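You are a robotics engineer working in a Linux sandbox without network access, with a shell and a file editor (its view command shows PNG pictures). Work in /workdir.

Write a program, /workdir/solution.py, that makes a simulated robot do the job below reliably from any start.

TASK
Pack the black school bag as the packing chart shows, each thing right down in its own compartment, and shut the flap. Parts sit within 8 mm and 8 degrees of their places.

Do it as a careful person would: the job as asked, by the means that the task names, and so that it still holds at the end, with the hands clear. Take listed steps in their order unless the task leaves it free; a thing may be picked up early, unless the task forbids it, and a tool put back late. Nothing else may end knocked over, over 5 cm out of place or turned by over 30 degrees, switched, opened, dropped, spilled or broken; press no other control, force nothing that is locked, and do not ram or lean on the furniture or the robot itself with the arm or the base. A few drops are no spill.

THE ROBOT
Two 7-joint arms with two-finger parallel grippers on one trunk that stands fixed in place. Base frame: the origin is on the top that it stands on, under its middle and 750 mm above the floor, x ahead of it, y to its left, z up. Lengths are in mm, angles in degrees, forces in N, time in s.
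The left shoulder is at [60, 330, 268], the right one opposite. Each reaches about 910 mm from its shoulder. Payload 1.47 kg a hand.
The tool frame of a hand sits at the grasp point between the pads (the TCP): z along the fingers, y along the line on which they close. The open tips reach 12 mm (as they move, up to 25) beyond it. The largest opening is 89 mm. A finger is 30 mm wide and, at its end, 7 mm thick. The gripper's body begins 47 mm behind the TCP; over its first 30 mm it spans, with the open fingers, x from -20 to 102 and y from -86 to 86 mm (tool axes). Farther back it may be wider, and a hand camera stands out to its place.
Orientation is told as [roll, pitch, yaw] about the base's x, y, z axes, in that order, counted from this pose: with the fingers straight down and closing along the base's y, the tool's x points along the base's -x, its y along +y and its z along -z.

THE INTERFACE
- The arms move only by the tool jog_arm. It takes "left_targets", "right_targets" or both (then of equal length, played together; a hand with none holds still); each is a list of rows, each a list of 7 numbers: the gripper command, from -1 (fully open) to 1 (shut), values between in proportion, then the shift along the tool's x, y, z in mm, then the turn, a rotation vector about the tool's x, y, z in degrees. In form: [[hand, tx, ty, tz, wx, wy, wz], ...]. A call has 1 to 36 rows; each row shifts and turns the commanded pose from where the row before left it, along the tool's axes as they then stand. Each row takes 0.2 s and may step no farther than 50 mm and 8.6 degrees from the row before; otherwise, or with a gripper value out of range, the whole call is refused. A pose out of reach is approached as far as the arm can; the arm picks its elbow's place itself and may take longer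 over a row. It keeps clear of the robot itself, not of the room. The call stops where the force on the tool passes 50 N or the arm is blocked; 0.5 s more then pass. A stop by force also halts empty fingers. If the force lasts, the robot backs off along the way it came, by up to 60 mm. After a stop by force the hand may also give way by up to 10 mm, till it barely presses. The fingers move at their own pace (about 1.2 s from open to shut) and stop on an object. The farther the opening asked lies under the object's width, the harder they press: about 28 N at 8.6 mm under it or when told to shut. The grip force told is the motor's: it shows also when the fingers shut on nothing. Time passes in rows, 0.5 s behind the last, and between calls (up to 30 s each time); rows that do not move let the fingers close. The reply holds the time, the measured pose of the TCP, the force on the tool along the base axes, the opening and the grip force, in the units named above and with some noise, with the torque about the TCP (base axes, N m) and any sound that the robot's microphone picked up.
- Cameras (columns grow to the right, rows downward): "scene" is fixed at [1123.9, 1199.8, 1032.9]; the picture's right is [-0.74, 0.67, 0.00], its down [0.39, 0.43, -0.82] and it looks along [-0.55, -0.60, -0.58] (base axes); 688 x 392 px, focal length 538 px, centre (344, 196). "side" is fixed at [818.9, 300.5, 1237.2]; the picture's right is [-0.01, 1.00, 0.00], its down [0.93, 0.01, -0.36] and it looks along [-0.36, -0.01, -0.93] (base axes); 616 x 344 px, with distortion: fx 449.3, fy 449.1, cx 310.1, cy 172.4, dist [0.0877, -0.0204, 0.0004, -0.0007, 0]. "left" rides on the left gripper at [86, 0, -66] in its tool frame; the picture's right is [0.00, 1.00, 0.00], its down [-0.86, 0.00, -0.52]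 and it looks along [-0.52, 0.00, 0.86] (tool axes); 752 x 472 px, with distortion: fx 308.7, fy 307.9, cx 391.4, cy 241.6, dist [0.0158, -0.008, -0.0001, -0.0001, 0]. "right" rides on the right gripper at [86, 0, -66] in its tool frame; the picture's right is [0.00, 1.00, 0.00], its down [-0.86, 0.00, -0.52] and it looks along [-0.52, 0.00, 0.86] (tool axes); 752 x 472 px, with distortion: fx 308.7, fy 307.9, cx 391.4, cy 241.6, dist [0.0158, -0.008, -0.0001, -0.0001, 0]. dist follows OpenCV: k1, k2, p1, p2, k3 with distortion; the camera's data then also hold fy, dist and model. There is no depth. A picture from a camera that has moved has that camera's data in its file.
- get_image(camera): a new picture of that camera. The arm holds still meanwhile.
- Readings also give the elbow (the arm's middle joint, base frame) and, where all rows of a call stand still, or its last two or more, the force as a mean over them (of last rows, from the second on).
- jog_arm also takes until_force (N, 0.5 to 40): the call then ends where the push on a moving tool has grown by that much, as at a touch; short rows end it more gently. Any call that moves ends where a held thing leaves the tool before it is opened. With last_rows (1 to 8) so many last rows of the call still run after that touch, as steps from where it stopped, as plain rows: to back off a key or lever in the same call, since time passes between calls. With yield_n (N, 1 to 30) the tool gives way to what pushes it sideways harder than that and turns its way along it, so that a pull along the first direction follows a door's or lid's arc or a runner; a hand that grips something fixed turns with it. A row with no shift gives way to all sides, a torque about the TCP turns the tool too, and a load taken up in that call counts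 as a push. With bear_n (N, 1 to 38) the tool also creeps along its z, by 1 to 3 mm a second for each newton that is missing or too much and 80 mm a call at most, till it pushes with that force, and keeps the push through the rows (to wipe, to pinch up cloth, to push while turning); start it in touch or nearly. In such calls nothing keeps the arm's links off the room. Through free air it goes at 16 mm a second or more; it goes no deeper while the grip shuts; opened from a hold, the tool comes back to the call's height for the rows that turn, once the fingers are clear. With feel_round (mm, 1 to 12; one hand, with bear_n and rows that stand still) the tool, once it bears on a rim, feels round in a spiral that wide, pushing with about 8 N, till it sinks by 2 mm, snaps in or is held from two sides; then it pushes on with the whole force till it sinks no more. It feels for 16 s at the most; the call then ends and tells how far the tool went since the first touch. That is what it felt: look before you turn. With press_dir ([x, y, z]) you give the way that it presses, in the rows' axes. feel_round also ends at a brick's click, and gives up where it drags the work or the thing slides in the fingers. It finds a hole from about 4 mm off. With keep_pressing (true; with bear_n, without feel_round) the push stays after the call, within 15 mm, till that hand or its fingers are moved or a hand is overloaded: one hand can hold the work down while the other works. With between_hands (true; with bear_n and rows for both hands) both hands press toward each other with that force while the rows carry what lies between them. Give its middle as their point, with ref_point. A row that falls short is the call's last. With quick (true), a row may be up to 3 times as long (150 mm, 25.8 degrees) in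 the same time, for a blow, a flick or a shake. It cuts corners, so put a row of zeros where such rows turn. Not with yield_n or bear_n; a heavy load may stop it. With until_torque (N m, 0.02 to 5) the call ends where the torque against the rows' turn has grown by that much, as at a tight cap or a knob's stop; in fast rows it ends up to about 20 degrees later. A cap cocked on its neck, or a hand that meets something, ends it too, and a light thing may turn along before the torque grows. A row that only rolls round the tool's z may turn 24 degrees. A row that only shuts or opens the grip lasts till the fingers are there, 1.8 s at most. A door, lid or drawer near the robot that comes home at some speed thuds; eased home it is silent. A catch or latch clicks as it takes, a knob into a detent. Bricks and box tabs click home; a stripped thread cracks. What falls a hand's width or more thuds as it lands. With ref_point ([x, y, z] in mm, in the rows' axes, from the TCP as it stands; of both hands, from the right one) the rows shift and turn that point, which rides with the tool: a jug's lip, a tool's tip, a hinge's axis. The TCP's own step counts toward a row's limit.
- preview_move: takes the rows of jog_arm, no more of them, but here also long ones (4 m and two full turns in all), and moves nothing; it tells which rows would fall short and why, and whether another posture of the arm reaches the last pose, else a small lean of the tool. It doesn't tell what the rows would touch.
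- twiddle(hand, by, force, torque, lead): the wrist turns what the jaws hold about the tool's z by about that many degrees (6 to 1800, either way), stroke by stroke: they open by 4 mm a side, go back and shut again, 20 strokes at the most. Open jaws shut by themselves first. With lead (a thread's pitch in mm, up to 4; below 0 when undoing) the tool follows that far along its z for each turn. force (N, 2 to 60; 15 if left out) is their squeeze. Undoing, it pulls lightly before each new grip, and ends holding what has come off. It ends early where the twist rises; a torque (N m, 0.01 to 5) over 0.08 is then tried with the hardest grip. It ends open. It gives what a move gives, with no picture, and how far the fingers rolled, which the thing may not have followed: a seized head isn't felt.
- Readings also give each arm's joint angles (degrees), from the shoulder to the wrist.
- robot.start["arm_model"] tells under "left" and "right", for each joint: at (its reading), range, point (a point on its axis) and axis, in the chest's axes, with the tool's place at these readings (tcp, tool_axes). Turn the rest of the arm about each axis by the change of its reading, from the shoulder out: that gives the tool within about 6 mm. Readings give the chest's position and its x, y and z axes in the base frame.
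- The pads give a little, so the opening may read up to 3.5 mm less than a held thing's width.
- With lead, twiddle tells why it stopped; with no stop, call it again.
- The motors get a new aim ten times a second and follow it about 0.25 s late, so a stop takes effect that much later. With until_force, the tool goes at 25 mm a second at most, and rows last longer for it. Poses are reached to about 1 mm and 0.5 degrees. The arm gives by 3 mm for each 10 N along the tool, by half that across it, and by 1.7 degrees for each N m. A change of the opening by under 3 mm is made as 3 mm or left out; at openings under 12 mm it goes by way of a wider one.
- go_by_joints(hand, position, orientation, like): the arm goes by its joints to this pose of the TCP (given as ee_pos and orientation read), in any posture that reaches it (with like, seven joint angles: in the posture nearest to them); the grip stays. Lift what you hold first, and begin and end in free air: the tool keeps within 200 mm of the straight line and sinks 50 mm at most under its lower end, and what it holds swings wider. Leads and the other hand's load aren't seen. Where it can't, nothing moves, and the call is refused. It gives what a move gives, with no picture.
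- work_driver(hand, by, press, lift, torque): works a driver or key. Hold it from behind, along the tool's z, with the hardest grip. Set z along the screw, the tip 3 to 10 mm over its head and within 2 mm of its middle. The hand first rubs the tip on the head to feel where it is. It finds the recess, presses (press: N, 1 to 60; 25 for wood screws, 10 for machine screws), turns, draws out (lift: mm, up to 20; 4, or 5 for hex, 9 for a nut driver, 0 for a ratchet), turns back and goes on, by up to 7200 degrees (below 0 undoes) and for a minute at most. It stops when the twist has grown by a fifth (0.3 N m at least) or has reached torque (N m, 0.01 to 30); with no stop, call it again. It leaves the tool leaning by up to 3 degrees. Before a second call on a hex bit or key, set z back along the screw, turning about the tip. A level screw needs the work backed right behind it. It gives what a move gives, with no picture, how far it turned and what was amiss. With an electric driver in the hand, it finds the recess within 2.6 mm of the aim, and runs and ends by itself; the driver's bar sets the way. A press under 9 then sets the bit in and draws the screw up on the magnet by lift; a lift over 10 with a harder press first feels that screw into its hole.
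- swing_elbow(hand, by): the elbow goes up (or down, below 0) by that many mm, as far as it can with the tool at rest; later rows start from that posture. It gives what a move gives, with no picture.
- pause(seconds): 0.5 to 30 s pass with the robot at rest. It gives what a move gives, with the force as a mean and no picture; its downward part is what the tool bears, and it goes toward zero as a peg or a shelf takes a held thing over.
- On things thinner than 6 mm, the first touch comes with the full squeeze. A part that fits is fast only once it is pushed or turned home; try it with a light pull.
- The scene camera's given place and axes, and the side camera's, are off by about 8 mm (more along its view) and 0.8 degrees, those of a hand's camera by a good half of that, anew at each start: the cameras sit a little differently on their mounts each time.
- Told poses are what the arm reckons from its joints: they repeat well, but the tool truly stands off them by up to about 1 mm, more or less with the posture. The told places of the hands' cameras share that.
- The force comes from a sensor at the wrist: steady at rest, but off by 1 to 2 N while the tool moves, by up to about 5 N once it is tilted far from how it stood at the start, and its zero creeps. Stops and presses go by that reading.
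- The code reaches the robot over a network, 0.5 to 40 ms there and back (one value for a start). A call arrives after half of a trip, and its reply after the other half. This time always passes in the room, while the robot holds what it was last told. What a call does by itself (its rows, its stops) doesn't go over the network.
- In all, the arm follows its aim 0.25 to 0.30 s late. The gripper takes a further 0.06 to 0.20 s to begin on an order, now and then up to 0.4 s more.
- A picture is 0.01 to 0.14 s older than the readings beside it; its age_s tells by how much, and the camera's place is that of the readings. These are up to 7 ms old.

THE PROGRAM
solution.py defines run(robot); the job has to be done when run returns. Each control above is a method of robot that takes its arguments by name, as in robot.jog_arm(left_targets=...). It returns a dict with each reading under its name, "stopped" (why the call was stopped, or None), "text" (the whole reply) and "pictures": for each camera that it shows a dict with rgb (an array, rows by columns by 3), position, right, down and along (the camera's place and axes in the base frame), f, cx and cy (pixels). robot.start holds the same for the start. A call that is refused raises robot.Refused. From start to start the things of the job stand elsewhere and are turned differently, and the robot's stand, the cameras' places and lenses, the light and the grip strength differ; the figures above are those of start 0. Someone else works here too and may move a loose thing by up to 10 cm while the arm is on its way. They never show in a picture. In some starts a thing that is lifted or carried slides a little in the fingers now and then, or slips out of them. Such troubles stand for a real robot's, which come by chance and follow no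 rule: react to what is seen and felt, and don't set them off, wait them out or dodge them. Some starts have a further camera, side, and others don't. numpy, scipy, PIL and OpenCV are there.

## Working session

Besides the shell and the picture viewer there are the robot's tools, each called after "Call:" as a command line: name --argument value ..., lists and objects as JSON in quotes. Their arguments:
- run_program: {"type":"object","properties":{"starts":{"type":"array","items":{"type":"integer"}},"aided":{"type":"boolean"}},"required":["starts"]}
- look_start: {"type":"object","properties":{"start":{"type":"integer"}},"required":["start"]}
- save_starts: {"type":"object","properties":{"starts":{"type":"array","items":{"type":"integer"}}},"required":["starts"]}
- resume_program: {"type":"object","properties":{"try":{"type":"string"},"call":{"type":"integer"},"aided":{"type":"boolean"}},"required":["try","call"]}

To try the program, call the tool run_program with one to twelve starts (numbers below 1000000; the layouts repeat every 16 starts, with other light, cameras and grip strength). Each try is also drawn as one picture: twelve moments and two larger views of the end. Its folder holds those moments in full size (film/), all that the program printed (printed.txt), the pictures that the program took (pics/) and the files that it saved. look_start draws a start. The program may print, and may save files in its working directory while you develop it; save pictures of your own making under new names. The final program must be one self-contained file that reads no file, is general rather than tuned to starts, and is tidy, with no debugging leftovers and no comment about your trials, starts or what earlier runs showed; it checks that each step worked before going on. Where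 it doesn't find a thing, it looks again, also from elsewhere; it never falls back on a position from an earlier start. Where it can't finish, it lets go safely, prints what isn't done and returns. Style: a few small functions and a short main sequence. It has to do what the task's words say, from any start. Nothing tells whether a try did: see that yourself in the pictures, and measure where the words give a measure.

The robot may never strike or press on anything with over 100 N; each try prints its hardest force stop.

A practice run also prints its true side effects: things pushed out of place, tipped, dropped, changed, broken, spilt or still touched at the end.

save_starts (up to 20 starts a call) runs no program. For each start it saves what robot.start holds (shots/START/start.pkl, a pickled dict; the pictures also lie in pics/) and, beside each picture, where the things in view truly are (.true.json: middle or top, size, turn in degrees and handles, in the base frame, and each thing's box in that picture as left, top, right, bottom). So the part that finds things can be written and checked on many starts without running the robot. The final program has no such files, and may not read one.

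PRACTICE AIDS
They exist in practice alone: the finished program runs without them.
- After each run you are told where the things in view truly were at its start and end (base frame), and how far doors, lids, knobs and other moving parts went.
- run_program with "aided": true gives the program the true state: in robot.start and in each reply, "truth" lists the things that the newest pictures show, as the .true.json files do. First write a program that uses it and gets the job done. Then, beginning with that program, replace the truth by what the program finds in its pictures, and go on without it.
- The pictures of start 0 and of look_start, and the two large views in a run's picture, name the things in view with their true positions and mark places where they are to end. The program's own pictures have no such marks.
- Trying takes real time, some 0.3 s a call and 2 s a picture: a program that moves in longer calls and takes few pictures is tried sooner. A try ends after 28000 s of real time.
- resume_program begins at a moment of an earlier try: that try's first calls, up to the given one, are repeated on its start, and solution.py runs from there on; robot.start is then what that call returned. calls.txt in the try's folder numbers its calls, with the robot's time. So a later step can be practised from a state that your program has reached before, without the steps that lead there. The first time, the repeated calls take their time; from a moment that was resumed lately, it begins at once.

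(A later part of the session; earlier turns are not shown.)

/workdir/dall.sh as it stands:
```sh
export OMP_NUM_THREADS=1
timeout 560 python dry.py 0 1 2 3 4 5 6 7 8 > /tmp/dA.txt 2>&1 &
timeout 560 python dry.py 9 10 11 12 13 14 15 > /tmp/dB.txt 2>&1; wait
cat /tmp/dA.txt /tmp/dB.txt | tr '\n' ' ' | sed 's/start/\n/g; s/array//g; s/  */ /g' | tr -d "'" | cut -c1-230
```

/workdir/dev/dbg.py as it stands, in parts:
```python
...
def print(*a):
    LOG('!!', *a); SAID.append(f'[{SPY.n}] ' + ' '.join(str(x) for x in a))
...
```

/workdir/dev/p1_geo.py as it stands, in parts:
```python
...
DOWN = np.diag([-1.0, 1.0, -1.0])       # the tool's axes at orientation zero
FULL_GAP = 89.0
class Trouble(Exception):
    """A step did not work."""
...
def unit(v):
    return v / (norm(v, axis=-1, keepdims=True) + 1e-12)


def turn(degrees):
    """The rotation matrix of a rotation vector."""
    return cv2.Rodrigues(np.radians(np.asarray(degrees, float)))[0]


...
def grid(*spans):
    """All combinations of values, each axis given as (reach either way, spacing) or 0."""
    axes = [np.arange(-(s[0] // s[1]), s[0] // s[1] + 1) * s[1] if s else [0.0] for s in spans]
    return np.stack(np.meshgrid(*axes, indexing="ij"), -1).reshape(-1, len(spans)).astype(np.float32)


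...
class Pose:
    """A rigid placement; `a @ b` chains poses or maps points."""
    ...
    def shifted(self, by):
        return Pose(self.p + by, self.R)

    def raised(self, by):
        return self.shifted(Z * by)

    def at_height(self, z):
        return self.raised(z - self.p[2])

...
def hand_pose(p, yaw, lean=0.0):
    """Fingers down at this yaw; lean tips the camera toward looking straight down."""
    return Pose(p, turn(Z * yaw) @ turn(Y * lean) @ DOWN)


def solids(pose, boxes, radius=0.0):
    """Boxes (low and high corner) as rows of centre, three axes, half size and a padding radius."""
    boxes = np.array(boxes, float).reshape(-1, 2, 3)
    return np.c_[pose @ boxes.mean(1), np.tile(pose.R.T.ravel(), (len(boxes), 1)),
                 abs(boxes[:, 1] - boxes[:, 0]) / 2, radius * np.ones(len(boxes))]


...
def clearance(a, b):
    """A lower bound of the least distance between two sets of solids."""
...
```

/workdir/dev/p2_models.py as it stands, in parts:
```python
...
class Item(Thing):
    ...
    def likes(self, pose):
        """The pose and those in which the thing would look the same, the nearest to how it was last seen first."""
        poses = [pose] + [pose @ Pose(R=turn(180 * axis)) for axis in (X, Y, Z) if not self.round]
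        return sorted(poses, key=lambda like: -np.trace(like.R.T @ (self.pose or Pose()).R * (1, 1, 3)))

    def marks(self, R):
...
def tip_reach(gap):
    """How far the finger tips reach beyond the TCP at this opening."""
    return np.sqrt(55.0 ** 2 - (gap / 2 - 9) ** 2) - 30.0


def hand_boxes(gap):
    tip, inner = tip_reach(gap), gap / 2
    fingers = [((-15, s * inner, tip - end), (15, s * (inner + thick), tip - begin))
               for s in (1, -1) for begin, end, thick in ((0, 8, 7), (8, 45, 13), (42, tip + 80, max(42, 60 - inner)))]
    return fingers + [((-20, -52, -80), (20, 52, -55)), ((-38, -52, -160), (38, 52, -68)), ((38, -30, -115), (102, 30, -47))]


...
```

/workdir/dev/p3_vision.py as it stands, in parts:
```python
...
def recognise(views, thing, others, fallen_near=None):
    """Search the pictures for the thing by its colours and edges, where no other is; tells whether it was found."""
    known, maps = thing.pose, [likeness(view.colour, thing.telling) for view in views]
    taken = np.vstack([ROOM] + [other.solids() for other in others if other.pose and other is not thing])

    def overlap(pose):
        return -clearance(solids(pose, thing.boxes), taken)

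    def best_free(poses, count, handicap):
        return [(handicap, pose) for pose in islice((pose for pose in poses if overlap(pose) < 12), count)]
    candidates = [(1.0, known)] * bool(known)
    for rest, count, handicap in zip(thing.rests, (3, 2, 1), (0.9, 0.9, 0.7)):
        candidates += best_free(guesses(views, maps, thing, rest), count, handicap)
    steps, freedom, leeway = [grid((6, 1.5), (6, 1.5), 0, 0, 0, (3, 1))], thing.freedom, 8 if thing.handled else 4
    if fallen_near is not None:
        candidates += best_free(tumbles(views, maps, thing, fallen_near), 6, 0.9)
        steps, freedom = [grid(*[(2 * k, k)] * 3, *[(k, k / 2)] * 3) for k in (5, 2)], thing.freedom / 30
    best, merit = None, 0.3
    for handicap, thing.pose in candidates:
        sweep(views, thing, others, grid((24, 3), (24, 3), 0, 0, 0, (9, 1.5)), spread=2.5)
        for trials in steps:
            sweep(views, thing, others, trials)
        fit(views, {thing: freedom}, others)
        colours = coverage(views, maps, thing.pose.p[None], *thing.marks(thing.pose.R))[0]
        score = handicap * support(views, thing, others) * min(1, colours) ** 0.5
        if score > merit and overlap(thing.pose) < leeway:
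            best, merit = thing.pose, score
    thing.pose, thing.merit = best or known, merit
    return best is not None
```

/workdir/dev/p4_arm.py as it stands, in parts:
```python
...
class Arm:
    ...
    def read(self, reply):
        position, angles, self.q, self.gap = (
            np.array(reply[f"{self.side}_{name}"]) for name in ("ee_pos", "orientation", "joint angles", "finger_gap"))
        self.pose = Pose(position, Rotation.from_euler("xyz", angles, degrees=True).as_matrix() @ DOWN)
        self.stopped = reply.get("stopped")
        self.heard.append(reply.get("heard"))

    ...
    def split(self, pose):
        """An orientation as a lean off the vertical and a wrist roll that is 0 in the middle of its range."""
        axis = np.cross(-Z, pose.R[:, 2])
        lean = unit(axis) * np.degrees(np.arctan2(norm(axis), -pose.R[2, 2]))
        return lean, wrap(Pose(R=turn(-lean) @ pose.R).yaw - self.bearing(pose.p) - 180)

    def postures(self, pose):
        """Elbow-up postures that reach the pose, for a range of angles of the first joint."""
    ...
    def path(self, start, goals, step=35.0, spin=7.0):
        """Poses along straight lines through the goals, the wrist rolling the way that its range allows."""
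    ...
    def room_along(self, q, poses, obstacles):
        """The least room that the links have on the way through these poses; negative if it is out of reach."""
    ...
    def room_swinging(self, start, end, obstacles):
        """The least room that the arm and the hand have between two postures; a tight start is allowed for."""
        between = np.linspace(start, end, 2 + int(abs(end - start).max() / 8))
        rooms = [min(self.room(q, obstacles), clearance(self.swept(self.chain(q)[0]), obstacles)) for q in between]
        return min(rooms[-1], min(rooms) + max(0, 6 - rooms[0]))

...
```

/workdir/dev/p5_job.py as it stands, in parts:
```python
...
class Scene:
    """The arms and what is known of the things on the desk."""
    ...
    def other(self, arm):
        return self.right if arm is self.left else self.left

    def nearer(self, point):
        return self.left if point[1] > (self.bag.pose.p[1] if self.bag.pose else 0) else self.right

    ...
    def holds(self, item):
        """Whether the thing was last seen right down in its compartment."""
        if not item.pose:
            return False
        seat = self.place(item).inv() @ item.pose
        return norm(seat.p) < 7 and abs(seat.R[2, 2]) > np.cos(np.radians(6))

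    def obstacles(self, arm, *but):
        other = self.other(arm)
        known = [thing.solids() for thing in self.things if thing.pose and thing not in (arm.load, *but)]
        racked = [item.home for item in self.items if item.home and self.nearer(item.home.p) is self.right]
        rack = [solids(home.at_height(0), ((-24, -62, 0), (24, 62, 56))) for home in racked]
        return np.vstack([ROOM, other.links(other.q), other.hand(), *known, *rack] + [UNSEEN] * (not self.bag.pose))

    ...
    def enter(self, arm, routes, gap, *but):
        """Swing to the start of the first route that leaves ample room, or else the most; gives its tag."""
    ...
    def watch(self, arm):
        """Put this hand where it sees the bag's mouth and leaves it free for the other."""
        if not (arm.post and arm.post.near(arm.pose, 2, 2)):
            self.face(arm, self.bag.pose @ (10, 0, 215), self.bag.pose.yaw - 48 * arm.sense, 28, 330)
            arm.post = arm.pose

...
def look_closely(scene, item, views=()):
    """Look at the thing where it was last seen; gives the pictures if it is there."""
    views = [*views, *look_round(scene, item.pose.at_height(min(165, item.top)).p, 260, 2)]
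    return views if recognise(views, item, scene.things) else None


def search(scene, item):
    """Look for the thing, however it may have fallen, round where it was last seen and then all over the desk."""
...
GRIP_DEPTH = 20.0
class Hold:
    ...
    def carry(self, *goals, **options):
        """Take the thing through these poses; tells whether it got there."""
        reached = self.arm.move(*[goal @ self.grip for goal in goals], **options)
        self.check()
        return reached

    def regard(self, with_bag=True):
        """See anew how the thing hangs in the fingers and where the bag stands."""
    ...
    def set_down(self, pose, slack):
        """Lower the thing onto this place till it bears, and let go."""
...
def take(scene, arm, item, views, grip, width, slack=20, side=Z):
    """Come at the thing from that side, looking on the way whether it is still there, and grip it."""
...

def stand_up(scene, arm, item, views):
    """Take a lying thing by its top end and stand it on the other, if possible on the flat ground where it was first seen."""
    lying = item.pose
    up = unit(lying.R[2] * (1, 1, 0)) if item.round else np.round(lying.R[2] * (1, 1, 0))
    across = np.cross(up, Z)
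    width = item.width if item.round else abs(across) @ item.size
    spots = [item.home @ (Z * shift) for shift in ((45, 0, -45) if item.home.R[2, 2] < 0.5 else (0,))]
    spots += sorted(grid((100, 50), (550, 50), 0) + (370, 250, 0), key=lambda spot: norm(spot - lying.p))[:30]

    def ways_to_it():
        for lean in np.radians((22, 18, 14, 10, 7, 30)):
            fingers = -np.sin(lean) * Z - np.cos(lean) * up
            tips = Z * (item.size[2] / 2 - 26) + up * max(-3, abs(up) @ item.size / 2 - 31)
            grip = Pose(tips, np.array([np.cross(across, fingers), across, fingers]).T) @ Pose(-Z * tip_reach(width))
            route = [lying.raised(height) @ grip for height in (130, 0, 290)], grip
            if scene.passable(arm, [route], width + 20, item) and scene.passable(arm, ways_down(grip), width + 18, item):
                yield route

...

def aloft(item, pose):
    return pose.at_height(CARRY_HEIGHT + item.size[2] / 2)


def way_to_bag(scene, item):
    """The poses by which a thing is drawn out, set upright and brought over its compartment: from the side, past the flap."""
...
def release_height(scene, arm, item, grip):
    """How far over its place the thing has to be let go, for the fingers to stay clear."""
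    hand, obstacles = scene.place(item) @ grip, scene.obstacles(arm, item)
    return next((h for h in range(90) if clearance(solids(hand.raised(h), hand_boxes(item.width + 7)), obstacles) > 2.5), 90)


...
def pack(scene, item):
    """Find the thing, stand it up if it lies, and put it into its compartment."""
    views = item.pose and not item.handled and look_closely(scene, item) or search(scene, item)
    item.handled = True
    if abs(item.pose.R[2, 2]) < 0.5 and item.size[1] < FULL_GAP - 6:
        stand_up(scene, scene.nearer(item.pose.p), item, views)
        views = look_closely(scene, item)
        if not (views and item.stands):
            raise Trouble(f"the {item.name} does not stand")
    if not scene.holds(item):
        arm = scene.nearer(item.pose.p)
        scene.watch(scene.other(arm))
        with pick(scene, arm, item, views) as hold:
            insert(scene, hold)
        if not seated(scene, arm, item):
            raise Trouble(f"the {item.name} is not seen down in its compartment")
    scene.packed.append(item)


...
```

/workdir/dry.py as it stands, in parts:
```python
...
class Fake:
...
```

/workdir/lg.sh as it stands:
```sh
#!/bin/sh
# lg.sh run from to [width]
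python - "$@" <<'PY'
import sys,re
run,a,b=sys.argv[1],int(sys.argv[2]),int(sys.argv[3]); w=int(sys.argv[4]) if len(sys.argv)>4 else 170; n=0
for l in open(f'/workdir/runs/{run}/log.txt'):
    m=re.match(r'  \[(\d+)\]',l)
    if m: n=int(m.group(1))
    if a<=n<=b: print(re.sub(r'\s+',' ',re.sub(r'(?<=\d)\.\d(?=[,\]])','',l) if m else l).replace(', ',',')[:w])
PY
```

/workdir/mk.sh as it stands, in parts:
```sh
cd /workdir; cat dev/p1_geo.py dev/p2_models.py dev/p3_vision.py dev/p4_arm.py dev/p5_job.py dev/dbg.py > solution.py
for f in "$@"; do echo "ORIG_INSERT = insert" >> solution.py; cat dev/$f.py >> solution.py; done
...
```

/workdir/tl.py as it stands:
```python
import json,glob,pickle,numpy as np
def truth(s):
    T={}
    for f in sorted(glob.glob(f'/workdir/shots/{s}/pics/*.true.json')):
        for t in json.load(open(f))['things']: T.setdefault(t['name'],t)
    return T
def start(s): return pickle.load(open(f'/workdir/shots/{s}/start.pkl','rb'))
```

```bash
cd /workdir && cat > /tmp/patch.py <<'EOF'
_P=Scene.passable
def passable(s,arm,routes,gap,*but):
    routes=list(islice(routes,40)); ob=s.obstacles(arm,*but); r=_P(s,arm,routes,gap,*but)
    if len(routes)==1:
        g=routes[0][0]; ps=arm.path(g[0],g,50,12)
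        cl=[(round(clearance(solids(p,hand_boxes(min(gap,89))),ob))) for p in ps]
        worst=ps[int(np.argmin(cl))]; k=int(np.argmin([clearance(solids(worst,hand_boxes(min(gap,89))),o[None]) for o in ob]))
        print('\n   route',r,'hand',min(cl),ob[k,:3],'rooms',[round(arm.room_along(q,ps,ob)) for q in arm.postures(ps[0])],end='')
    else: print(' down',r,len(routes),end='')
    return r
Scene.passable=passable
EOF
sed 's|^if .bag. in ARGS or|exec(open("/tmp/patch.py").read())\n&|' dry2.py > /tmp/dry2p.py; OMP_NUM_THREADS=1 timeout 300 python /tmp/dry2p.py 56f 57f 59f 62f | cut -c1-160 | awk 'NR%7!=3 && NR%7!=4 && NR%7!=5'; OMP_NUM_THREADS=1 timeout 300 python /tmp/dry2p.py bag 4 1 | cut -c1-160 | awk 'NR%7!=3 && NR%7!=4 && NR%7!=5'
```

```text
56f flower [531. 729.  19.] tilt 90 : 
   route False hand 17 [160. 500. -20.] rooms []
   route False hand 21 [160. 500. -20.] rooms [-100]
   route False hand 14 [160. 500. -20.] rooms []FAIL the left arm finds no free way ['pack', 'stand_up', 'enter', 'enter'] cpu 2 worst 10 
57f flower [452. 709.  19.] tilt 90 : 
   route False hand 15 [160. 500. -20.] rooms []
   route False hand 19 [160. 500. -20.] rooms [-100]
   route False hand 13 [160. 500. -20.] rooms []FAIL the left arm finds no free way ['pack', 'stand_up', 'enter', 'enter'] cpu 1 worst 7 [('short', 'right', arr
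59f flower [313. 532.  34.] tilt 89 : 
   route False hand 22 [ 77. 690. 112.] rooms [-100, -100, -100, -100, -100, -100, -100, -100, -100, -100]
   route False hand 33 [160. 500. -20.] rooms [-100, -100, -100, 6, -100, -100, 1, -100, -100, -100]
   route False hand 6 [ 77. 690. 112.] rooms [-100, -100, -100, -100]FAIL the left arm finds no free way ['pack', 'stand_up', 'enter', 'enter'] cpu 1 worst 11 
62f flower [369. 440.  34.] tilt 93 : 
   route False hand 23 [160. 500. -20.] rooms [-100, -100]
   route False hand 27 [160. 500. -20.] rooms [-100, -100, -100, -100, -100, -100, -100]
   route False hand 21 [160. 500. -20.] rooms [-100, -100]FAIL the left arm finds no free way ['pack', 'stand_up', 'enter', 'enter'] cpu 1 worst 13 
L7 flower [341. 266. 143.] tilt 90 : 
   route False hand 0 [313. 334. 146.] rooms [54, 53, -100, 52, 53, 53, 53, 54, -100, -100]
   route False hand -2 [313. 334. 146.] rooms [37, 37, -100, 38, 37, 37, 40, -100, -100, -100]
   route False hand -1 [348. 366.  86.] rooms [52, 58, -100, 60, 60, 55, 60, 60, -100, -100]FAIL the left arm finds no free way ['pack', 'stand_up', 'enter', 'e
L10 flower [371. 158. 132.] tilt 90 : 
   route False hand 10 [391. 112.  90.] rooms []
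   route False hand 8 [391. 112.  90.] rooms [-100, -100]
   route False hand -1 [332. 383. 545.] rooms []FAIL the right arm finds no free way ['pack', 'stand_up', 'enter', 'enter'] cpu 2 worst 18 
L1 pencil [357. 220. 157.] tilt 90 : 
   route True hand 31 [382. 134.  90.] rooms [18, 17, 18, 14, 17, 18, 6, -100, -100, -100] down True 10
   route False hand -11 [398. 131.  90.] rooms [29, 25, 30, 22, 27]
   route False hand -9 [398. 131.  90.] rooms [-100, -100, -100, -100, -100]
   route False hand -8 [398. 131.  90.] rooms [-100, -100, -100, -100, -100]
   route False hand -7 [398. 131.  90.] rooms [-100, -100, -100, -100, -100]
```

```bash
cd /workdir && python - <<'EOF'
s=open('dev/p5_job.py').read()
a=s.index('def stand_up('); b=s.index('def aloft(')
new='''class Lying:
    """A thing that lies, and the ways to take it from above and set it down anew; up is in the thing's frame."""

    def __init__(self, scene, item):
        self.scene, self.item, self.arm = scene, item, scene.nearer(item.pose.p)
        self.up = unit(item.pose.R[2] * (1, 1, 0)) if item.round else np.round(item.pose.R[2] * (1, 1, 0))
        self.across = np.cross(self.up, Z)

    def grip(self, along, lean, flip=0):
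        """The tool's pose in the thing's frame, and the width that it finds there."""
        item, up = self.item, self.up
        width = item.width if item.round and along > 45 else item.size[0] if item.round else abs(self.across) @ item.size
        fingers = turn(self.across * lean) @ -up
        tips = Z * along + up * max(-3, (item.size[0] if item.round else abs(up) @ item.size) / 2 - 31)
        axes = np.array([np.cross(self.across, fingers), self.across, fingers]).T
        return Pose(tips, axes) @ Pose(-Z * tip_reach(width), turn(Z * flip)), width

    def ground(self, rest, yaws):
        """Poses, turned from this one, in which it rests clear of all else: where it was first seen, or else near by."""
        item, obstacles = self.item, self.scene.obstacles(self.arm, self.item)[1:]
        spots = [item.home @ (Z * shift) for shift in ((45, 0, -45) if item.home.R[2, 2] < 0.5 else (0,))]
        spots += sorted(grid((100, 50), (550, 50), 0) + (370, 250, 0), key=lambda spot: norm(spot - item.home.p))
        poses = (Pose(spot, turn(Z * yaw) @ rest).at_height(5 + abs(rest[2]) @ item.size / 2) for spot, yaw in product(spots, yaws))
        return list(islice((pose for pose in poses if clearance(solids(pose, item.boxes), obstacles) > 25), 120))

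    def lift(self):
        """The poses by which it is lifted, drawn in to where the arm can raise it high."""
        pose = self.item.pose
        out = (pose.p - self.arm.points[0]) * (1, 1, 0)
        return pose.raised(130), pose.shifted(-unit(out) * max(0, norm(out) - 500)).at_height(310)

    def relocate(self, views, grips, places):
        """Bring it to one of these places by the first of these grips that allows it; tells whether one did."""
        scene, arm, item = self.scene, self.arm, self.item

        def ways_down(grip):
            return (([pose.raised(200) @ grip, pose @ grip], pose) for pose in places)
        for grip, width in grips:
            routes = [([pose @ grip for pose in (self.lift()[0], item.pose, *self.lift())], grip)]
            if scene.passable(arm, routes, width + 20, item) and scene.passable(arm, ways_down(grip), width + 18, item):
                with take(scene, arm, item, views, scene.enter(arm, routes, width + 20, item), width) as hold:
                    hold.carry(*self.lift(), step=25)
                    place = scene.enter(arm, ways_down(hold.grip), width + 18)
                    hold.carry(place.raised(60))
                    hold.regard(with_bag=False)
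                    hold.set_down(place, 18)
                return True
        return False

    def stand_up(self, views):
        """Take it by its top end and stand it on the other."""
        grips = [self.grip(self.item.size[2] / 2 - 26, lean) for lean in (22, 18, 14, 10, 7, 30)]
        return self.relocate(views, grips, self.ground(np.array([self.up, -self.across, Z]), (-45, -60, 135, -70, 120, -90, 90, -135, 45, 180, 0)))

    def lay_out(self, views):
        """Take it by its middle and lay it down with its top end away from the bag, where it is easier to stand up."""
        grips = [self.grip(*how) for how in product((0, -25, 25), (0, 20, -20), (0, 180))]
        yaws = np.array([0, 20, -20]) - 90 * self.arm.sense
        return self.relocate(views, grips, self.ground(np.array([Z, self.across, self.up]), yaws))


'''
s=s[:a]+new+s[b:]
old=s[s.index("    if abs(item.pose.R[2, 2]) < 0.5 and item.size[1]"):s.index("    if not scene.holds(item):\n        arm")]
s=s.replace(old,'''    for _ in range(2):
        if abs(item.pose.R[2, 2]) < 0.5 and item.size[1] < FULL_GAP - 6:
            lying = Lying(scene, item)
            if not (lying.stand_up(views) or lying.lay_out(views)):
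                raise Trouble(f"the {item.name} lies where it cannot be gripped")
            views = look_closely(scene, item) or search(scene, item)
''')
open('dev/p5_job.py','w').write(s)
EOF
cat > /tmp/chk.py <<'EOF'
import sys; sys.argv=['x']
exec(open('/workdir/dry.py').read().split("if __name__")[0])
R=Fake(0); sc=Scene(R); print(sc.left.sense, sc.right.sense)
up=-X; across=np.cross(up,Z); np.set_printoptions(precision=2)
print(turn(across*22)@-up, -np.sin(np.radians(22))*Z-np.cos(np.radians(22))*up, np.linalg.det(np.array([Z,across,up])), np.linalg.det(np.array([up,-across,Z])))
print(R.T['flowered pencil case'].R)
EOF
python /tmp/chk.py
```

```text
-1.0 1.0
[ 0.93  0.   -0.37] [ 0.93  0.   -0.37] 1.0 1.0
[[ 0.   -1.   -0.02]
 [ 0.   -0.02  1.  ]
 [-1.    0.    0.  ]]
```

```bash
cd /workdir && python - <<'EOF'
s=open('dev/p5_job.py').read()
def rep(a,b):
    global s
    assert s.count(a)==1,a
    s=s.replace(a,b)
rep('''        self.up = unit(item.pose.R[2] * (1, 1, 0)) if item.round else np.round(item.pose.R[2] * (1, 1, 0))
''','''        if item.round:
            item.pose = item.pose @ Pose(R=turn(Z * np.degrees(np.arctan2(*item.pose.R[2, 1::-1]))))
        self.up = np.round(item.pose.R[2] * (1, 1, 0))
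''')
rep('''        width = item.width if item.round and along > 45 else item.size[0] if item.round else abs(self.across) @ item.size
''','''        width = item.width if item.round and along > 45 else abs(self.across) @ item.size
''')
rep('''(item.size[0] if item.round else abs(up) @ item.size) / 2 - 31)''','''abs(up) @ item.size / 2 - 31)''')
rep('''    if not scene.holds(item):
        arm = scene.nearer(item.pose.p)
''','''    if not scene.holds(item):
        shaft = solids(scene.place(item).raised(60), item.boxes)
        if any(clearance(shaft, other.solids()) < -3 for other in scene.items if other.pose and other is not item):
            raise Trouble(f"something lies across the compartment of the {item.name}")
        arm = scene.nearer(item.pose.p)
''')
open('dev/p5_job.py','w').write(s)
s=open('dev/p2_models.py').read()
rep('''        return sorted(poses, key=lambda like: -np.trace(like.R.T @ (self.pose or Pose()).R * (1, 1, 3)))
''','''        return sorted(poses, key=lambda like: norm(like @ self.inside - (self.pose or Pose(pose.p)) @ self.inside, axis=1).sum())
''')
open('dev/p2_models.py','w').write(s)
s=open('dev/p3_vision.py').read()
rep('''    thing.pose, thing.merit = best or known, merit
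''','''    thing.pose, thing.merit = known, merit
    if best:
        thing.pose = thing.likes(best)[0] if thing.handled else best
''')
open('dev/p3_vision.py','w').write(s)
EOF
export OMP_NUM_THREADS=1; (timeout 500 python dry2.py f 61t > /tmp/a.txt 2>&1; timeout 300 python dry2.py desk 14 2 >> /tmp/a.txt 2>&1 ) &  timeout 500 python dry2.py bag 14 1 > /tmp/b.txt 2>&1; wait; cut -c1-140 /tmp/a.txt /tmp/b.txt
```

```text
51f flower [337. 448.  34.] tilt 93 : fl 0 OK cpu 1 worst 7 
54f flower [445. 445.  23.] tilt 89 : fl 0 OK cpu 2 worst 7 
56f flower [531. 729.  19.] tilt 90 : fl 0 OK cpu 3 worst 5 
57f flower [452. 709.  19.] tilt 90 : fl 0 OK cpu 4 worst 4 [('short', 'right', array([ -19.,   42.,   51.,   38.,  -33.,  109., -169.]), ['
58f flower [464. 418.  23.] tilt 89 : fl 0 OK cpu 1 worst 9 
59f flower [313. 532.  34.] tilt 89 : fl 0 OK cpu 3 worst 7 
61t teal f [205. 532.  36.] tilt 90 : te 32 OK cpu 12 worst 7 
62f flower [369. 440.  34.] tilt 93 : fl 0 OK cpu 3 worst 8 
L13 teal f [338. 628.  32.] tilt 90 : te 37 OK cpu 12 worst 3 
L3 flower [419. 525.  32.] tilt 90 : fl 0 OK cpu 1 worst 8 
L15 teal f [364. 710.  32.] tilt 90 : te 32 OK cpu 2 worst 8 
L15 teal f [359. 636.  32.] tilt 90 : te 32 OK cpu 2 worst 5 
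L12 flower [346. 712.  21.] tilt 90 : fl 0 OK cpu 1 worst 7 
L7 flower [389. 663.  32.] tilt 90 : fl 0 OK cpu 2 worst 4 
L15 flower [344. 561.  21.] tilt 90 : fl 0 OK cpu 2 worst 7 
L10 flower [440. 593.  21.] tilt 90 : fl 0 OK cpu 2 worst 5 
L14 teal f [297. 607.  32.] tilt 90 : FAIL the teal flask lies where it cannot be gripped ['pack', 'pick'] cpu 6 worst 8 
L7 pencil [508. 402.  46.] tilt 90 : pe 0 OK cpu 3 worst 8 
L15 flower [414. 714.  32.] tilt 90 : fl 0 OK cpu 1 worst 8 
L3 pencil [513. 607.  17.] tilt 90 : pe 0 OK cpu 3 worst 8 
L0 teal f [330. 741.  32.] tilt 90 : te 36 OK cpu 3 worst 7 
L0 pencil [482. 587.  46.] tilt 90 : pe 0 OK cpu 5 worst 7 
L7 flower [341. 266. 143.] tilt 90 : fl 0 OK cpu 8 worst 4 
L10 flower [371. 158. 132.] tilt 90 : FAIL the flowered pencil case lies where it cannot be gripped ['pack'] cpu 7 worst 18 
L1 pencil [357. 220. 157.] tilt 90 : pe 0 OK cpu 20 worst 8 
L15 pencil [400. 212. 128.] tilt 90 : FAIL the pencil tin lies where it cannot be gripped ['pack'] cpu 40 worst 15 
L6 flower [349. 277. 132.] tilt 90 : fl 0 OK cpu 7 worst 13 
L12 pencil [393. 235. 128.] tilt 90 : FAIL the pencil tin lies where it cannot be gripped ['pack'] cpu 2 worst 20 
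L2 pencil [395. 152. 128.] tilt 90 : FAIL the pencil tin lies where it cannot be gripped ['pack'] cpu 20 worst 22 
L3 pencil [389. 202. 157.] tilt 90 : FAIL the right arm finds no free way ['pack', 'lay_out', 'relocate', 'enter'] cpu 8 worst 17 
L13 pencil [404. 159. 128.] tilt 90 : FAIL the pencil tin lies where it cannot be gripped ['pack'] cpu 39 worst 9 
L5 pencil [397. 252. 128.] tilt 90 : FAIL the pencil tin lies where it cannot be gripped ['pack'] cpu 1 worst 22 [('short', 'left', array([ 
L1 flower [358. 238. 132.] tilt 90 : fl 0 OK cpu 5 worst 10 
L14 pencil [399. 182. 128.] tilt 90 : FAIL the pencil tin lies where it cannot be gripped ['pack'] cpu 26 worst 10 
L10 pencil [389. 150. 128.] tilt 90 : pe 0 OK cpu 7 worst 18 
L4 teal f [304. 215. 144.] tilt 90 : FAIL the teal flask lies where it cannot be gripped ['pack'] cpu 1 worst 9 
```

```bash
cd /workdir && python - <<'EOF'
s=open('dev/p5_job.py').read()
def rep(a,b):
    global s
    assert s.count(a)==1,a
    s=s.replace(a,b)
rep('''scene, item, scene.nearer(item.pose.p)
''','''scene, item, scene.nearer(item.home.p)
        scene.watch(scene.other(self.arm))
''')
open('dev/p5_job.py','w').write(s)
EOF
cat > /tmp/patch.py <<'EOF'
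_P=Scene.passable
def passable(s,arm,routes,gap,*but):
    routes=list(routes); ob=s.obstacles(arm,*but); r=_P(s,arm,routes,gap,*but)
    if len(routes)==1:
        g=routes[0][0]; ps=arm.path(g[0],g,50,12)
        cl=[(round(clearance(solids(p,hand_boxes(min(gap,89))),ob))) for p in ps]
        print(' h%d/%d'%(min(cl),max([round(arm.room_along(q,ps,ob)) for q in arm.postures(ps[0])]+[-999])),end='')
    else: print(' DOWN',r,len(routes),end='')
    return r
Scene.passable=passable
EOF
sed 's|^if .bag. in ARGS or|exec(open("/tmp/patch.py").read())\n&|' dry2.py > /tmp/dry2p.py; OMP_NUM_THREADS=1 timeout 500 python /tmp/dry2p.py bag 14 1 | cut -c1-330
```

```text
L7 flower [341. 266. 143.] tilt 90 :  h0/54 h0/49 h-1/45 h-1/42 h-2/40 h-1/60 h4/26 DOWN True 103 h10/-100 h12/11 h13/28 DOWN True 120fl 0 OK cpu 7 worst 4 
L10 flower [371. 158. 132.] tilt 90 :  h10/41 DOWN True 120fl 0 OK cpu 2 worst 6 
L1 pencil [357. 220. 157.] tilt 90 :  h4/-999 h6/-999 h9/-999 h19/-999 h26/-999 h4/-999 h28/50 DOWN True 104FAIL the right arm finds no free way ['pack', 'lay_out', 'relocate', 'enter'] cpu 6 worst 15 
L15 pencil [400. 212. 128.] tilt 90 :  h-11/60 h-9/60 h-8/60 h-7/60 h-6/60 h-13/60 h12/60 DOWN False 84 h12/60 DOWN False 84 h10/60 DOWN False 84 h10/60 DOWN False 84 h-12/-999 h7/-999 h7/58 DOWN False 84 h10/58 DOWN False 84 h6/60 DOWN False 84 h6/60 DOWN False 84 h-20/-999 h-1/-999 h0/60 h0/60 h-5/60 h-5/60 h0/-100 h0/-100FAIL
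L6 flower [349. 277. 132.] tilt 90 :  h10/55 DOWN True 120fl 0 OK cpu 6 worst 13 
L12 pencil [393. 235. 128.] tilt 90 :  h-14/-100 h-11/-100 h-9/-100 h-6/12 h-6/26 h-22/-100 h0/52 h0/51 h-6/9 h-35/9 h-10/-999 h-10/-999 h0/-999 h0/-999 h-10/13 h-14/13 h-10/-999 h-10/-999 h1/58 h-11/54 h0/-100 h-14/-100 h-5/-999 h-5/-999FAIL the pencil tin lies where it cannot be gripped ['pack'] cpu 3 worst 16 
L2 pencil [395. 152. 128.] tilt 90 :  h-11/58 h-9/60 h-7/60 h-6/60 h-4/60 h-16/51 h0/60 h0/60 h-5/60 h-18/60 h-9/46 h-9/47 h-3/60 h-3/60 h-9/60 h-9/60 h-12/26 h-12/26 h6/60 DOWN False 84 h6/60 DOWN False 84 h7/60 DOWN False 84 h-12/60 h3/60 DOWN False 84 h3/56 DOWN False 84FAIL the pencil tin lies where it cannot be gripped ['pa
L3 pencil [389. 202. 157.] tilt 90 :  h19/-999 h20/-999 h20/-999 h21/-999 h27/-999 h13/-999 h28/60 DOWN True 96FAIL the right arm finds no free way ['pack', 'lay_out', 'relocate', 'enter'] cpu 12 worst 17 
L13 pencil [404. 159. 128.] tilt 90 :  h9/-999 h10/-999 h11/-999 h12/-999 h13/-999 h7/-999 h11/47 DOWN False 84 h11/60 DOWN False 84 h9/-999 h9/-999 h-17/56 h6/60 DOWN False 84 h10/45 DOWN False 84 h10/60 DOWN False 84 h6/46 DOWN False 84 h6/46 DOWN False 84 h-9/59 h5/60 DOWN False 84 h12/52 DOWN False 84 h12/60 DOWN False 84 h1
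L5 pencil [397. 252. 128.] tilt 90 :  h-23/-100 h-20/-100 h-18/13 h-15/30 h-13/46 h-29/-100 h0/24 h0/-100 h-2/33 h-7/-100 h-15/-999 h-15/-999 h0/-999 h0/-999 h0/30 h0/6 h-7/-999 h-7/-999 h0/59 h0/-100 h-10/11 h-23/-100 h-2/-999 h-2/-999FAIL the pencil tin lies where it cannot be gripped ['pack'] cpu 5 worst 18 [('short', 'left',
L1 flower [358. 238. 132.] tilt 90 :  h5/50 DOWN True 120fl 0 OK cpu 11 worst 10 
L14 pencil [399. 182. 128.] tilt 90 :  h-15/-999 h-14/-999 h-13/-999 h-11/34 h-11/49 h-18/-999 h2/60 DOWN False 85 h2/60 DOWN False 85 h-3/45 h-8/45 h-3/60 h4/60 DOWN False 85 h8/60 DOWN False 85 h8/60 DOWN False 85 h4/55 DOWN False 85 h4/57 DOWN False 85 h-20/60 h8/60 DOWN False 85 h-1/60 h-1/60 h-9/-100 h-16/6 h0/60 h0/60FAIL 
L10 pencil [389. 150. 128.] tilt 90 :  h18/22 DOWN True 120pe 0 OK cpu 15 worst 18 
L4 teal f [304. 215. 144.] tilt 90 :  h-18/36 h-16/33 h-14/30 h-12/28 h-11/26 h-22/37 h-6/18 h-6/18 h-14/27 h-14/27 h-9/19 h-9/19 h-4/18 h-4/18 h-12/24 h-12/24 h-7/22 h-7/22 h-8/19 h-8/19 h-16/30 h-16/30 h-11/17 h-11/17FAIL the teal flask lies where it cannot be gripped ['pack'] cpu 3 worst 9 
```

```bash
cd /workdir && python - <<'EOF'
s=open('dev/p5_job.py').read()
def rep(a,b):
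    global s
    assert s.count(a)==1,a
    s=s.replace(a,b)
rep('''scene, item, scene.nearer(item.home.p)
''','''scene, item, scene.nearer(item.pose.p + 130 * Y)
''')
rep('''        spots += sorted(grid((100, 50), (550, 50), 0) + (370, 250, 0), key=lambda spot: norm(spot - item.home.p))
''','''        beside = self.scene.bag.pose.p + (80, -340 * self.arm.sense, 0)
        spots += sorted(grid((100, 50), (550, 50), 0) + (390, 230, 0), key=lambda spot: norm(spot - beside))
''')
rep("where it was first seen, or else near by.","where it was first seen, or else beside the bag.")
open('dev/p5_job.py','w').write(s)
EOF
export OMP_NUM_THREADS=1; (timeout 500 python dry2.py f 61t > /tmp/a.txt 2>&1; timeout 300 python dry2.py desk 14 2 >> /tmp/a.txt 2>&1 ) &  timeout 500 python dry2.py bag 14 1 > /tmp/b.txt 2>&1; wait; cut -c1-120 /tmp/a.txt /tmp/b.txt | grep -v OK; cat /tmp/a.txt /tmp/b.txt | grep -c OK
```

```text
L14 teal f [297. 607.  32.] tilt 90 : FAIL the teal flask lies where it cannot be gripped ['pack', 'pick'] cpu 8 worst 3
L15 pencil [400. 212. 128.] tilt 90 : FAIL the pencil tin lies where it cannot be gripped ['pack', 'pick'] cpu 16 worst 
L12 pencil [393. 235. 128.] tilt 90 : FAIL the pencil tin lies where it cannot be gripped ['pack'] cpu 1 worst 20 
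L2 pencil [395. 152. 128.] tilt 90 : FAIL the pencil tin lies where it cannot be gripped ['pack', 'pick'] cpu 10 worst 2
L5 pencil [397. 252. 128.] tilt 90 : FAIL the pencil tin lies where it cannot be gripped ['pack'] cpu 2 worst 22 [('shor
L14 pencil [399. 182. 128.] tilt 90 : FAIL the pencil tin lies where it cannot be gripped ['pack', 'pick'] cpu 11 worst 
L10 pencil [389. 150. 128.] tilt 90 : FAIL the pencil tin lies where it cannot be gripped ['pack'] cpu 1 worst 18 
L4 teal f [304. 215. 144.] tilt 90 : FAIL the teal flask lies where it cannot be gripped ['pack'] cpu 1 worst 9 
28
```

```bash
cd /workdir && cat > /tmp/patch.py <<'EOF'
_pk=pick
def pick(sc,arm,item,views):
    try: return _pk(sc,arm,item,views)
    except Trouble:
        print('\n  pick failed',arm.side,item.pose.p,round(item.pose.yaw),item.pose.R[2,2].round(2),arm.q.round(),arm.pose.p)
        for yaw in (-90,90):
            grip=hand_pose((0,0,item.size[2]/2-GRIP_DEPTH),yaw,0)@Pose(-Z*tip_reach(item.width)); h=release_height(sc,arm,item,grip)
            g=[p@grip for p in (item.pose@Pose(Z*110),item.pose,*way_to_bag(sc,item),sc.place(item).raised(h+1))]
            ps=arm.path(g[0],g,50,12); ob=sc.obstacles(arm,item)
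            print('   ',h,[round(clearance(solids(p,hand_boxes(item.width+7)),ob)) for p in ps],[round(arm.room_along(q,ps,ob)) for q in arm.postures(ps[0])], arm.room_swinging(arm.q,arm.q,sc.obstacles(arm)))
        raise
EOF
sed 's|^if .bag. in ARGS or|exec(open("/tmp/patch.py").read())\n&|' dry2.py > /tmp/dry2p.py; export OMP_NUM_THREADS=1; timeout 500 python /tmp/dry2p.py bag 4 1 | grep -A2 'pick failed' | cut -c1-250 & timeout 500 python /tmp/dry2p.py desk 9 2 | grep -A2 'pick failed' | cut -c1-250; wait
```

```text
  pick failed left [390. 730.  17.] -90 0.0 [-19.  -1. -26. 122. -12.  51.  52.] [390. 696. 220.]
    37 [0, 0, 0, 0, 0, 11, 53, 60, 60, 60, 60, 60, 60, 60, 60, 60, 60, 60, 60, 60, 60, 60, 60, 60, 60, 60, 60, 60, 60, 60, 60, 60, 60, 60, 55, 52, 37, 3] [] 48.95870431663161
    37 [0, 0, 0, 0, 0, 11, 53, 60, 60, 60, 60, 60, 60, 60, 60, 60, 60, 60, 60, 60, 60, 60, 60, 60, 60, 60, 60, 60, 60, 60, 60, 60, 60, 60, 60, 60, 60, 60, 60, 60, 60, 60, 60, 60, 60, 55, 52, 37, 3] [] 48.95870431663161
  pick failed left [440. 580.   2.] 90 0.0 [-23.  -7.  -2. 133. -15.  50.  74.] [440. 546. 189.]
    0 [0, 0, 0, 0, 0, 2, 48, 60, 60, 60, 60, 60, 60, 60, 60, 60, 60, 60, 60, 60, 60, 60, 60, 60, 60, 60, 60, 60, 60, 60, 60, 60, 48, 31] [] 60.0
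    0 [0, 0, 0, 0, 0, 2, 48, 60, 60, 60, 60, 60, 60, 60, 60, 60, 60, 60, 60, 60, 60, 60, 60, 60, 60, 60, 60, 60, 60, 60, 60, 60, 48, 31] [] 60.0
```

```bash
cd /workdir && sed -i "s|    if t.name!='school bag' and t.pose.R\[2,2\]>.99.*|    if t.name!='school bag' and t.pose.p[2]<abs(t.pose.R[2])@t.size/2-6: t.pose=t.pose.at_height(abs(t.pose.R[2])@t.size/2+2)|" dry2.py; export OMP_NUM_THREADS=1; (timeout 500 python dry2.py f 61t > /tmp/a.txt 2>&1; timeout 300 python dry2.py desk 14 2 >> /tmp/a.txt 2>&1 ) &  timeout 500 python dry2.py bag 14 1 > /tmp/b.txt 2>&1; wait; cut -c1-120 /tmp/a.txt /tmp/b.txt | grep -v OK; cat /tmp/a.txt /tmp/b.txt | grep -c OK
```

```text
L14 teal f [297. 607.  32.] tilt 90 : FAIL the teal flask lies where it cannot be gripped ['pack', 'pick'] cpu 5 worst 3
L12 pencil [393. 235. 128.] tilt 90 : FAIL the pencil tin lies where it cannot be gripped ['pack'] cpu 2 worst 20 
L5 pencil [397. 252. 128.] tilt 90 : FAIL the pencil tin lies where it cannot be gripped ['pack'] cpu 1 worst 22 [('shor
L10 pencil [389. 150. 128.] tilt 90 : FAIL the pencil tin lies where it cannot be gripped ['pack'] cpu 1 worst 18 
L4 teal f [304. 215. 144.] tilt 90 : FAIL the teal flask lies where it cannot be gripped ['pack'] cpu 1 worst 9 
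31
```

```bash
cd /workdir && python - <<'EOF'
s=open('dev/p5_job.py').read()
def rep(a,b):
    global s
    assert s.count(a)==1,a
    s=s.replace(a,b)
a=s.index('    def ground('); b=s.index('    def lift(')
s=s[:a]+'''    def ground(self, rest, yaws, first=()):
        """Poses, turned from this one, in which it rests clear of all else: at these spots first, then beside the bag."""
        item, obstacles = self.item, self.scene.obstacles(self.arm, self.item)[1:]
        beside = self.scene.bag.pose.p + (80, -340 * self.arm.sense, 0)
        spots = [*first, *sorted(grid((100, 50), (550, 50), 0) + (390, 230, 0), key=lambda spot: norm(spot - beside))]
        poses = (Pose(spot, turn(Z * yaw) @ rest).at_height(5 + abs(rest[2]) @ item.size / 2) for spot, yaw in product(spots, yaws))
        return list(islice((pose for pose in poses if clearance(solids(pose, item.boxes), obstacles) > 25), 120))

'''+s[b:]
a=s.index('    def stand_up('); b=s.index('    def lay_out(')
s=s[:a]+'''    def stand_up(self, views):
        """Take it by its top end and stand it on the other, if possible on the flat ground where it was first seen."""
        home, upright = self.item.home, np.array([self.up, -self.across, Z])
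        grips = [self.grip(self.item.size[2] / 2 - 26, lean) for lean in (22, 18, 14, 10, 7, 30)]
        spots = [home @ (Z * shift) for shift in ((45, 0, -45) if home.R[2, 2] < 0.5 else (0,))]
        return self.relocate(views, grips, self.ground(upright, (-45, -60, 135, -70, 120, -90, 90, -135, 45, 180, 0), spots))

'''+s[b:]
open('dev/p5_job.py','w').write(s)
EOF
export OMP_NUM_THREADS=1; (timeout 500 python dry2.py f 61t > /tmp/a.txt 2>&1; timeout 300 python dry2.py desk 14 2 >> /tmp/a.txt 2>&1 ) &  timeout 500 python dry2.py bag 14 1 > /tmp/b.txt 2>&1; wait; cut -c1-120 /tmp/a.txt /tmp/b.txt | grep -v OK; cat /tmp/a.txt /tmp/b.txt | grep -c OK; sh dall.sh | cut -c1-100
```

```text
L14 teal f [297. 607.  32.] tilt 90 : FAIL the teal flask lies where it cannot be gripped ['pack', 'pick'] cpu 8 worst 3
L12 pencil [393. 235. 128.] tilt 90 : FAIL the pencil tin lies where it cannot be gripped ['pack'] cpu 1 worst 20 
L5 pencil [397. 252. 128.] tilt 90 : FAIL the pencil tin lies where it cannot be gripped ['pack'] cpu 2 worst 22 [('shor
L10 pencil [389. 150. 128.] tilt 90 : FAIL the pencil tin lies where it cannot be gripped ['pack'] cpu 1 worst 18 
L4 teal f [304. 215. 144.] tilt 90 : FAIL the teal flask lies where it cannot be gripped ['pack'] cpu 1 worst 9 
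31

 0 te 41 re 0 fl 0 pe 0 gr 5 be 17 wh 17 do 37 Done. calls 194 cpu 11 worst 7 [feel, take, relocate]
 1 te 36 re 0 fl 0 pe 0 gr 5 be 17 wh 17 do 40 Done. calls 195 cpu 15 worst 4 [__init__, take, reloc
 2 te 32 re 2 fl 0 pe 0 gr 5 be 17 wh 17 do 37 Done. calls 218 cpu 13 worst 10 [let_go, set_down, re
 3 te 32 re 0 fl 0 pe 0 gr 5 be 17 wh 17 do 37 Done. calls 194 cpu 9 worst 7 [enter, enter, face] []
 4 te 36 re 0 fl 0 pe 0 gr 5 be 21 wh 21 do 40 Done. calls 193 cpu 30 worst 9 [enter, enter, face] [
 5 te 41 re 2 fl 0 pe 0 gr 5 be 17 wh 17 do 37 Done. calls 217 cpu 31 worst 3 [enter, enter, face] [
 6 te 36 re 0 fl 0 pe 0 gr 5 be 17 wh 17 do 37 Done. calls 194 cpu 12 worst 6 [feel, take, relocate]
 7 te 41 re 0 fl 0 pe 0 gr 5 be 17 wh 17 do 37 Done. calls 194 cpu 14 worst 7 [carry, set_down, relo
 8 te 41 re 0 fl 0 pe 0 gr 5 be 17 wh 17 do 40 Done. calls 194 cpu 10 worst 5 [carry, set_down, relo
 9 te 41 re 0 fl 0 pe 0 gr 5 be 21 wh 21 do 40 Done. calls 193 cpu 29 worst 8 [feel, take, relocate]
 10 te 32 re 0 fl 0 pe 0 gr 5 be 17 wh 17 do 37 Done. calls 194 cpu 11 worst 5 [let_go, set_down, re
 11 te 36 re 0 fl 0 pe 0 gr 5 be 17 wh 17 do 40 Done. calls 193 cpu 17 worst 7 [__init__, take, relo
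 12 te 32 re 2 fl 0 pe 0 gr 5 be 17 wh 17 do 37 Done. calls 219 cpu 10 worst 7 [enter, enter, face] 
 13 te 32 re 0 fl 0 pe 0 gr 5 be 17 wh 17 do 37 Done. calls 194 cpu 21 worst 9 [enter, enter, face] 
 14 te 41 re 0 fl 0 pe 0 gr 5 be 17 wh 17 do 37 Done. calls 194 cpu 13 worst 5 [let_go, set_down, re
 15 te 32 re 0 fl 0 pe 0 gr 5 be 17 wh 17 do 37 Done. calls 196 cpu 15 worst 8 [let_go, set_down, re
```

```bash
cd /workdir && ./lg.sh 024_start70 45 62 170; grep -n 'T small teal' runs/024_start72/log.txt | head -5;  ./lg.sh 024_start72 48 66 150
```

```text
 [45] 91.0 jog_ L [285,555,357] [-1,-23,-160] F[-0,-0,0] gap 55.5/0 q[-2,-14,-30,107,-14,108,-13] 
!! DROP teal f 4 4 
 T small teal flask -> [143.0,773.0,27.0] -25.0 90 
 [46] 91.9 jog_ L [285,555,357] [-1,-23,-160] F[-0,0,0] gap 49.5/0 q[-2,-14,-30,107,-14,108,-13] 
 T small teal flask -> [157.0,767.0,27.0] -24.0 90 
 [47] 93.3 jog_ L [307,561,412] [-1,-23,-160] F[-0,-0,0] gap 49.5/0 q[-2,-7,-31,91,-12,117,-17] 
 [48] 94.1 jog_ L [307,561,412] [-1,-23,-160] F[-0,0,0] gap 49.5/0 q[-2,-7,-31,92,-12,117,-17] 
!! pack: the teal flask is not in the fingers 
 [49] 95.5 jog_ L [307,561,412] [-1,-23,-160] F[-0,-0,0] gap 88.8/0 q[-2,-7,-31,92,-12,117,-17] 
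 [50] 96.8 go_b L [317,554,361] [-0,-2,179] F[-0,-0,-0] gap 88.8/0 q[9,-32,-35,118,-19,92,-22] 
 [52] 99.4 go_b L [278,532,363] [0,11,-89] F[-0,0,0] gap 88.8/0 q[-9,-44,-16,131,-22,87,69] 
 [54] 102.7 go_b L [339,482,346] [-0,-15,130] F[-0,-0,-0] gap 88.8/0 q[7,-29,-18,123,-22,93,-58] 
 [56] 104.5 go_b L [277,489,356] [-0,-7,90] F[-0,-0,0] gap 88.8/0 q[-4,-46,-16,133,-19,90,-106] 
recognise teal flask True 0.51 [145.4 744.2 26.6] [-27.8 95.9 76.4] ['51:0.54','53:0.48','55:0.54','57:0.49'] err [-11.6 -22.8 -0.4] yaw -24.0 tilt 90 
 [58] 112.1 jog_ L [278,489,356] [0,-7,90] F[-0,-0,0] gap 88.8/0 q[-4,-46,-16,133,-19,90,-106] 
 [59] 113.7 go_b L [154,744,242] [0,-1,-179] F[-0,-0,-0] gap 88.8/0 q[-15,-16,-56,123,-16,68,-64] 
 [61] 120.3 go_b L [187,684,278] [-0,23,-55] F[-0,-0,-0] gap 88.8/0 q[16,-54,-50,135,-61,95,107] 
recognise teal flask True 0.55 [146.1 744.6 26.7] [-27.5 95.8 76.2] ['51:0.55','53:0.44','55:0.53','57:0.49','60:0.50','62:0.45'] err [-10.9 -22.4 -0.3] yaw -24.0 tilt 90
!! pack: the left arm finds no free way 
46:     T small teal flask -> [294.0, 574.0, 142.0] 88.0 0 
48:     T small teal flask -> [382.0, 645.0, 39.0] 137.0 98 
50:     T small teal flask -> [368.0, 673.0, 31.0] -65.0 96 
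53:     T small teal flask -> [244.0, 793.0, 27.0] -39.0 90 
55:     T small teal flask -> [243.0, 794.0, 27.0] -36.0 90 
 [48] 91.6 jog_ L [305,558,416] [0,-14,126] F[-0,-0,-0] gap 49.6/0 q[-8,-26,-17,110,-21,98,-79] 
!! pack: the teal flask is not in the fingers 
 [49] 92.9 jog_ L [305,558,416] [0,-14,126] F[-0,-0,-0] gap 88.7/0 q[-8,-26,-17,110,-21,98,-79] 
 [50] 94.5 go_b L [333,575,362] [0,-2,-180] F[-0,-0,0] gap 88.7/0 q[-18,-21,-19,114,-8,88,-35] 
 [52] 97.2 go_b L [293,552,364] [0,11,-89] F[0,-0,-0] gap 88.7/0 q[-11,-38,-17,128,-21,84,66] 
 [54] 100.7 go_b L [355,502,346] [0,-15,130] F[-0,-0,0] gap 88.7/0 q[-18,-23,-1,120,-15,88,-68] 
 [56] 102.2 go_b L [293,510,356] [0,-7,90] F[-0,-0,-0] gap 88.7/0 q[-6,-42,-16,130,-18,88,-109] 
recognise teal flask False 0.3 [294.2 575.2 81.4] [ 0. -0.1 -53.2] ['51:0.05','53:0.15','55:0.11','57:0.13'] err [ 51.2 -218.8 54.4] yaw -36.0 tilt 90
 [58] 109.7 jog_ L [294,510,357] [0,-8,90] F[-0,-0,0] gap 88.7/0 q[-6,-41,-16,130,-18,88,-109] 
 [59] 112.0 go_b L [419,560,362] [0,-2,-180] F[-0,-0,0] gap 88.7/0 q[-9,-9,-20,103,-4,87,-29] 
 [61] 114.8 go_b L [379,537,363] [0,12,-90] F[-0,-0,-0] gap 88.7/0 q[-1,-25,-19,119,-20,81,73] 
 [63] 118.3 go_b L [441,487,347] [-0,-15,130] F[-0,-0,-0] gap 88.7/0 q[-10,-8,-4,106,-14,89,-62] 
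 [65] 120.0 go_b L [379,494,356] [0,-7,89] F[0,-0,0] gap 88.7/0 q[-21,-26,-1,121,-8,81,-111] 
recognise teal flask False 0.3 [294.2 575.2 81.4] [ 0. -0.1 -53.2] ['60:0.06','62:0.05','64:0.10','66:0.12'] err [ 51.2 -218.8 54.4] yaw -36.0 tilt 90
```

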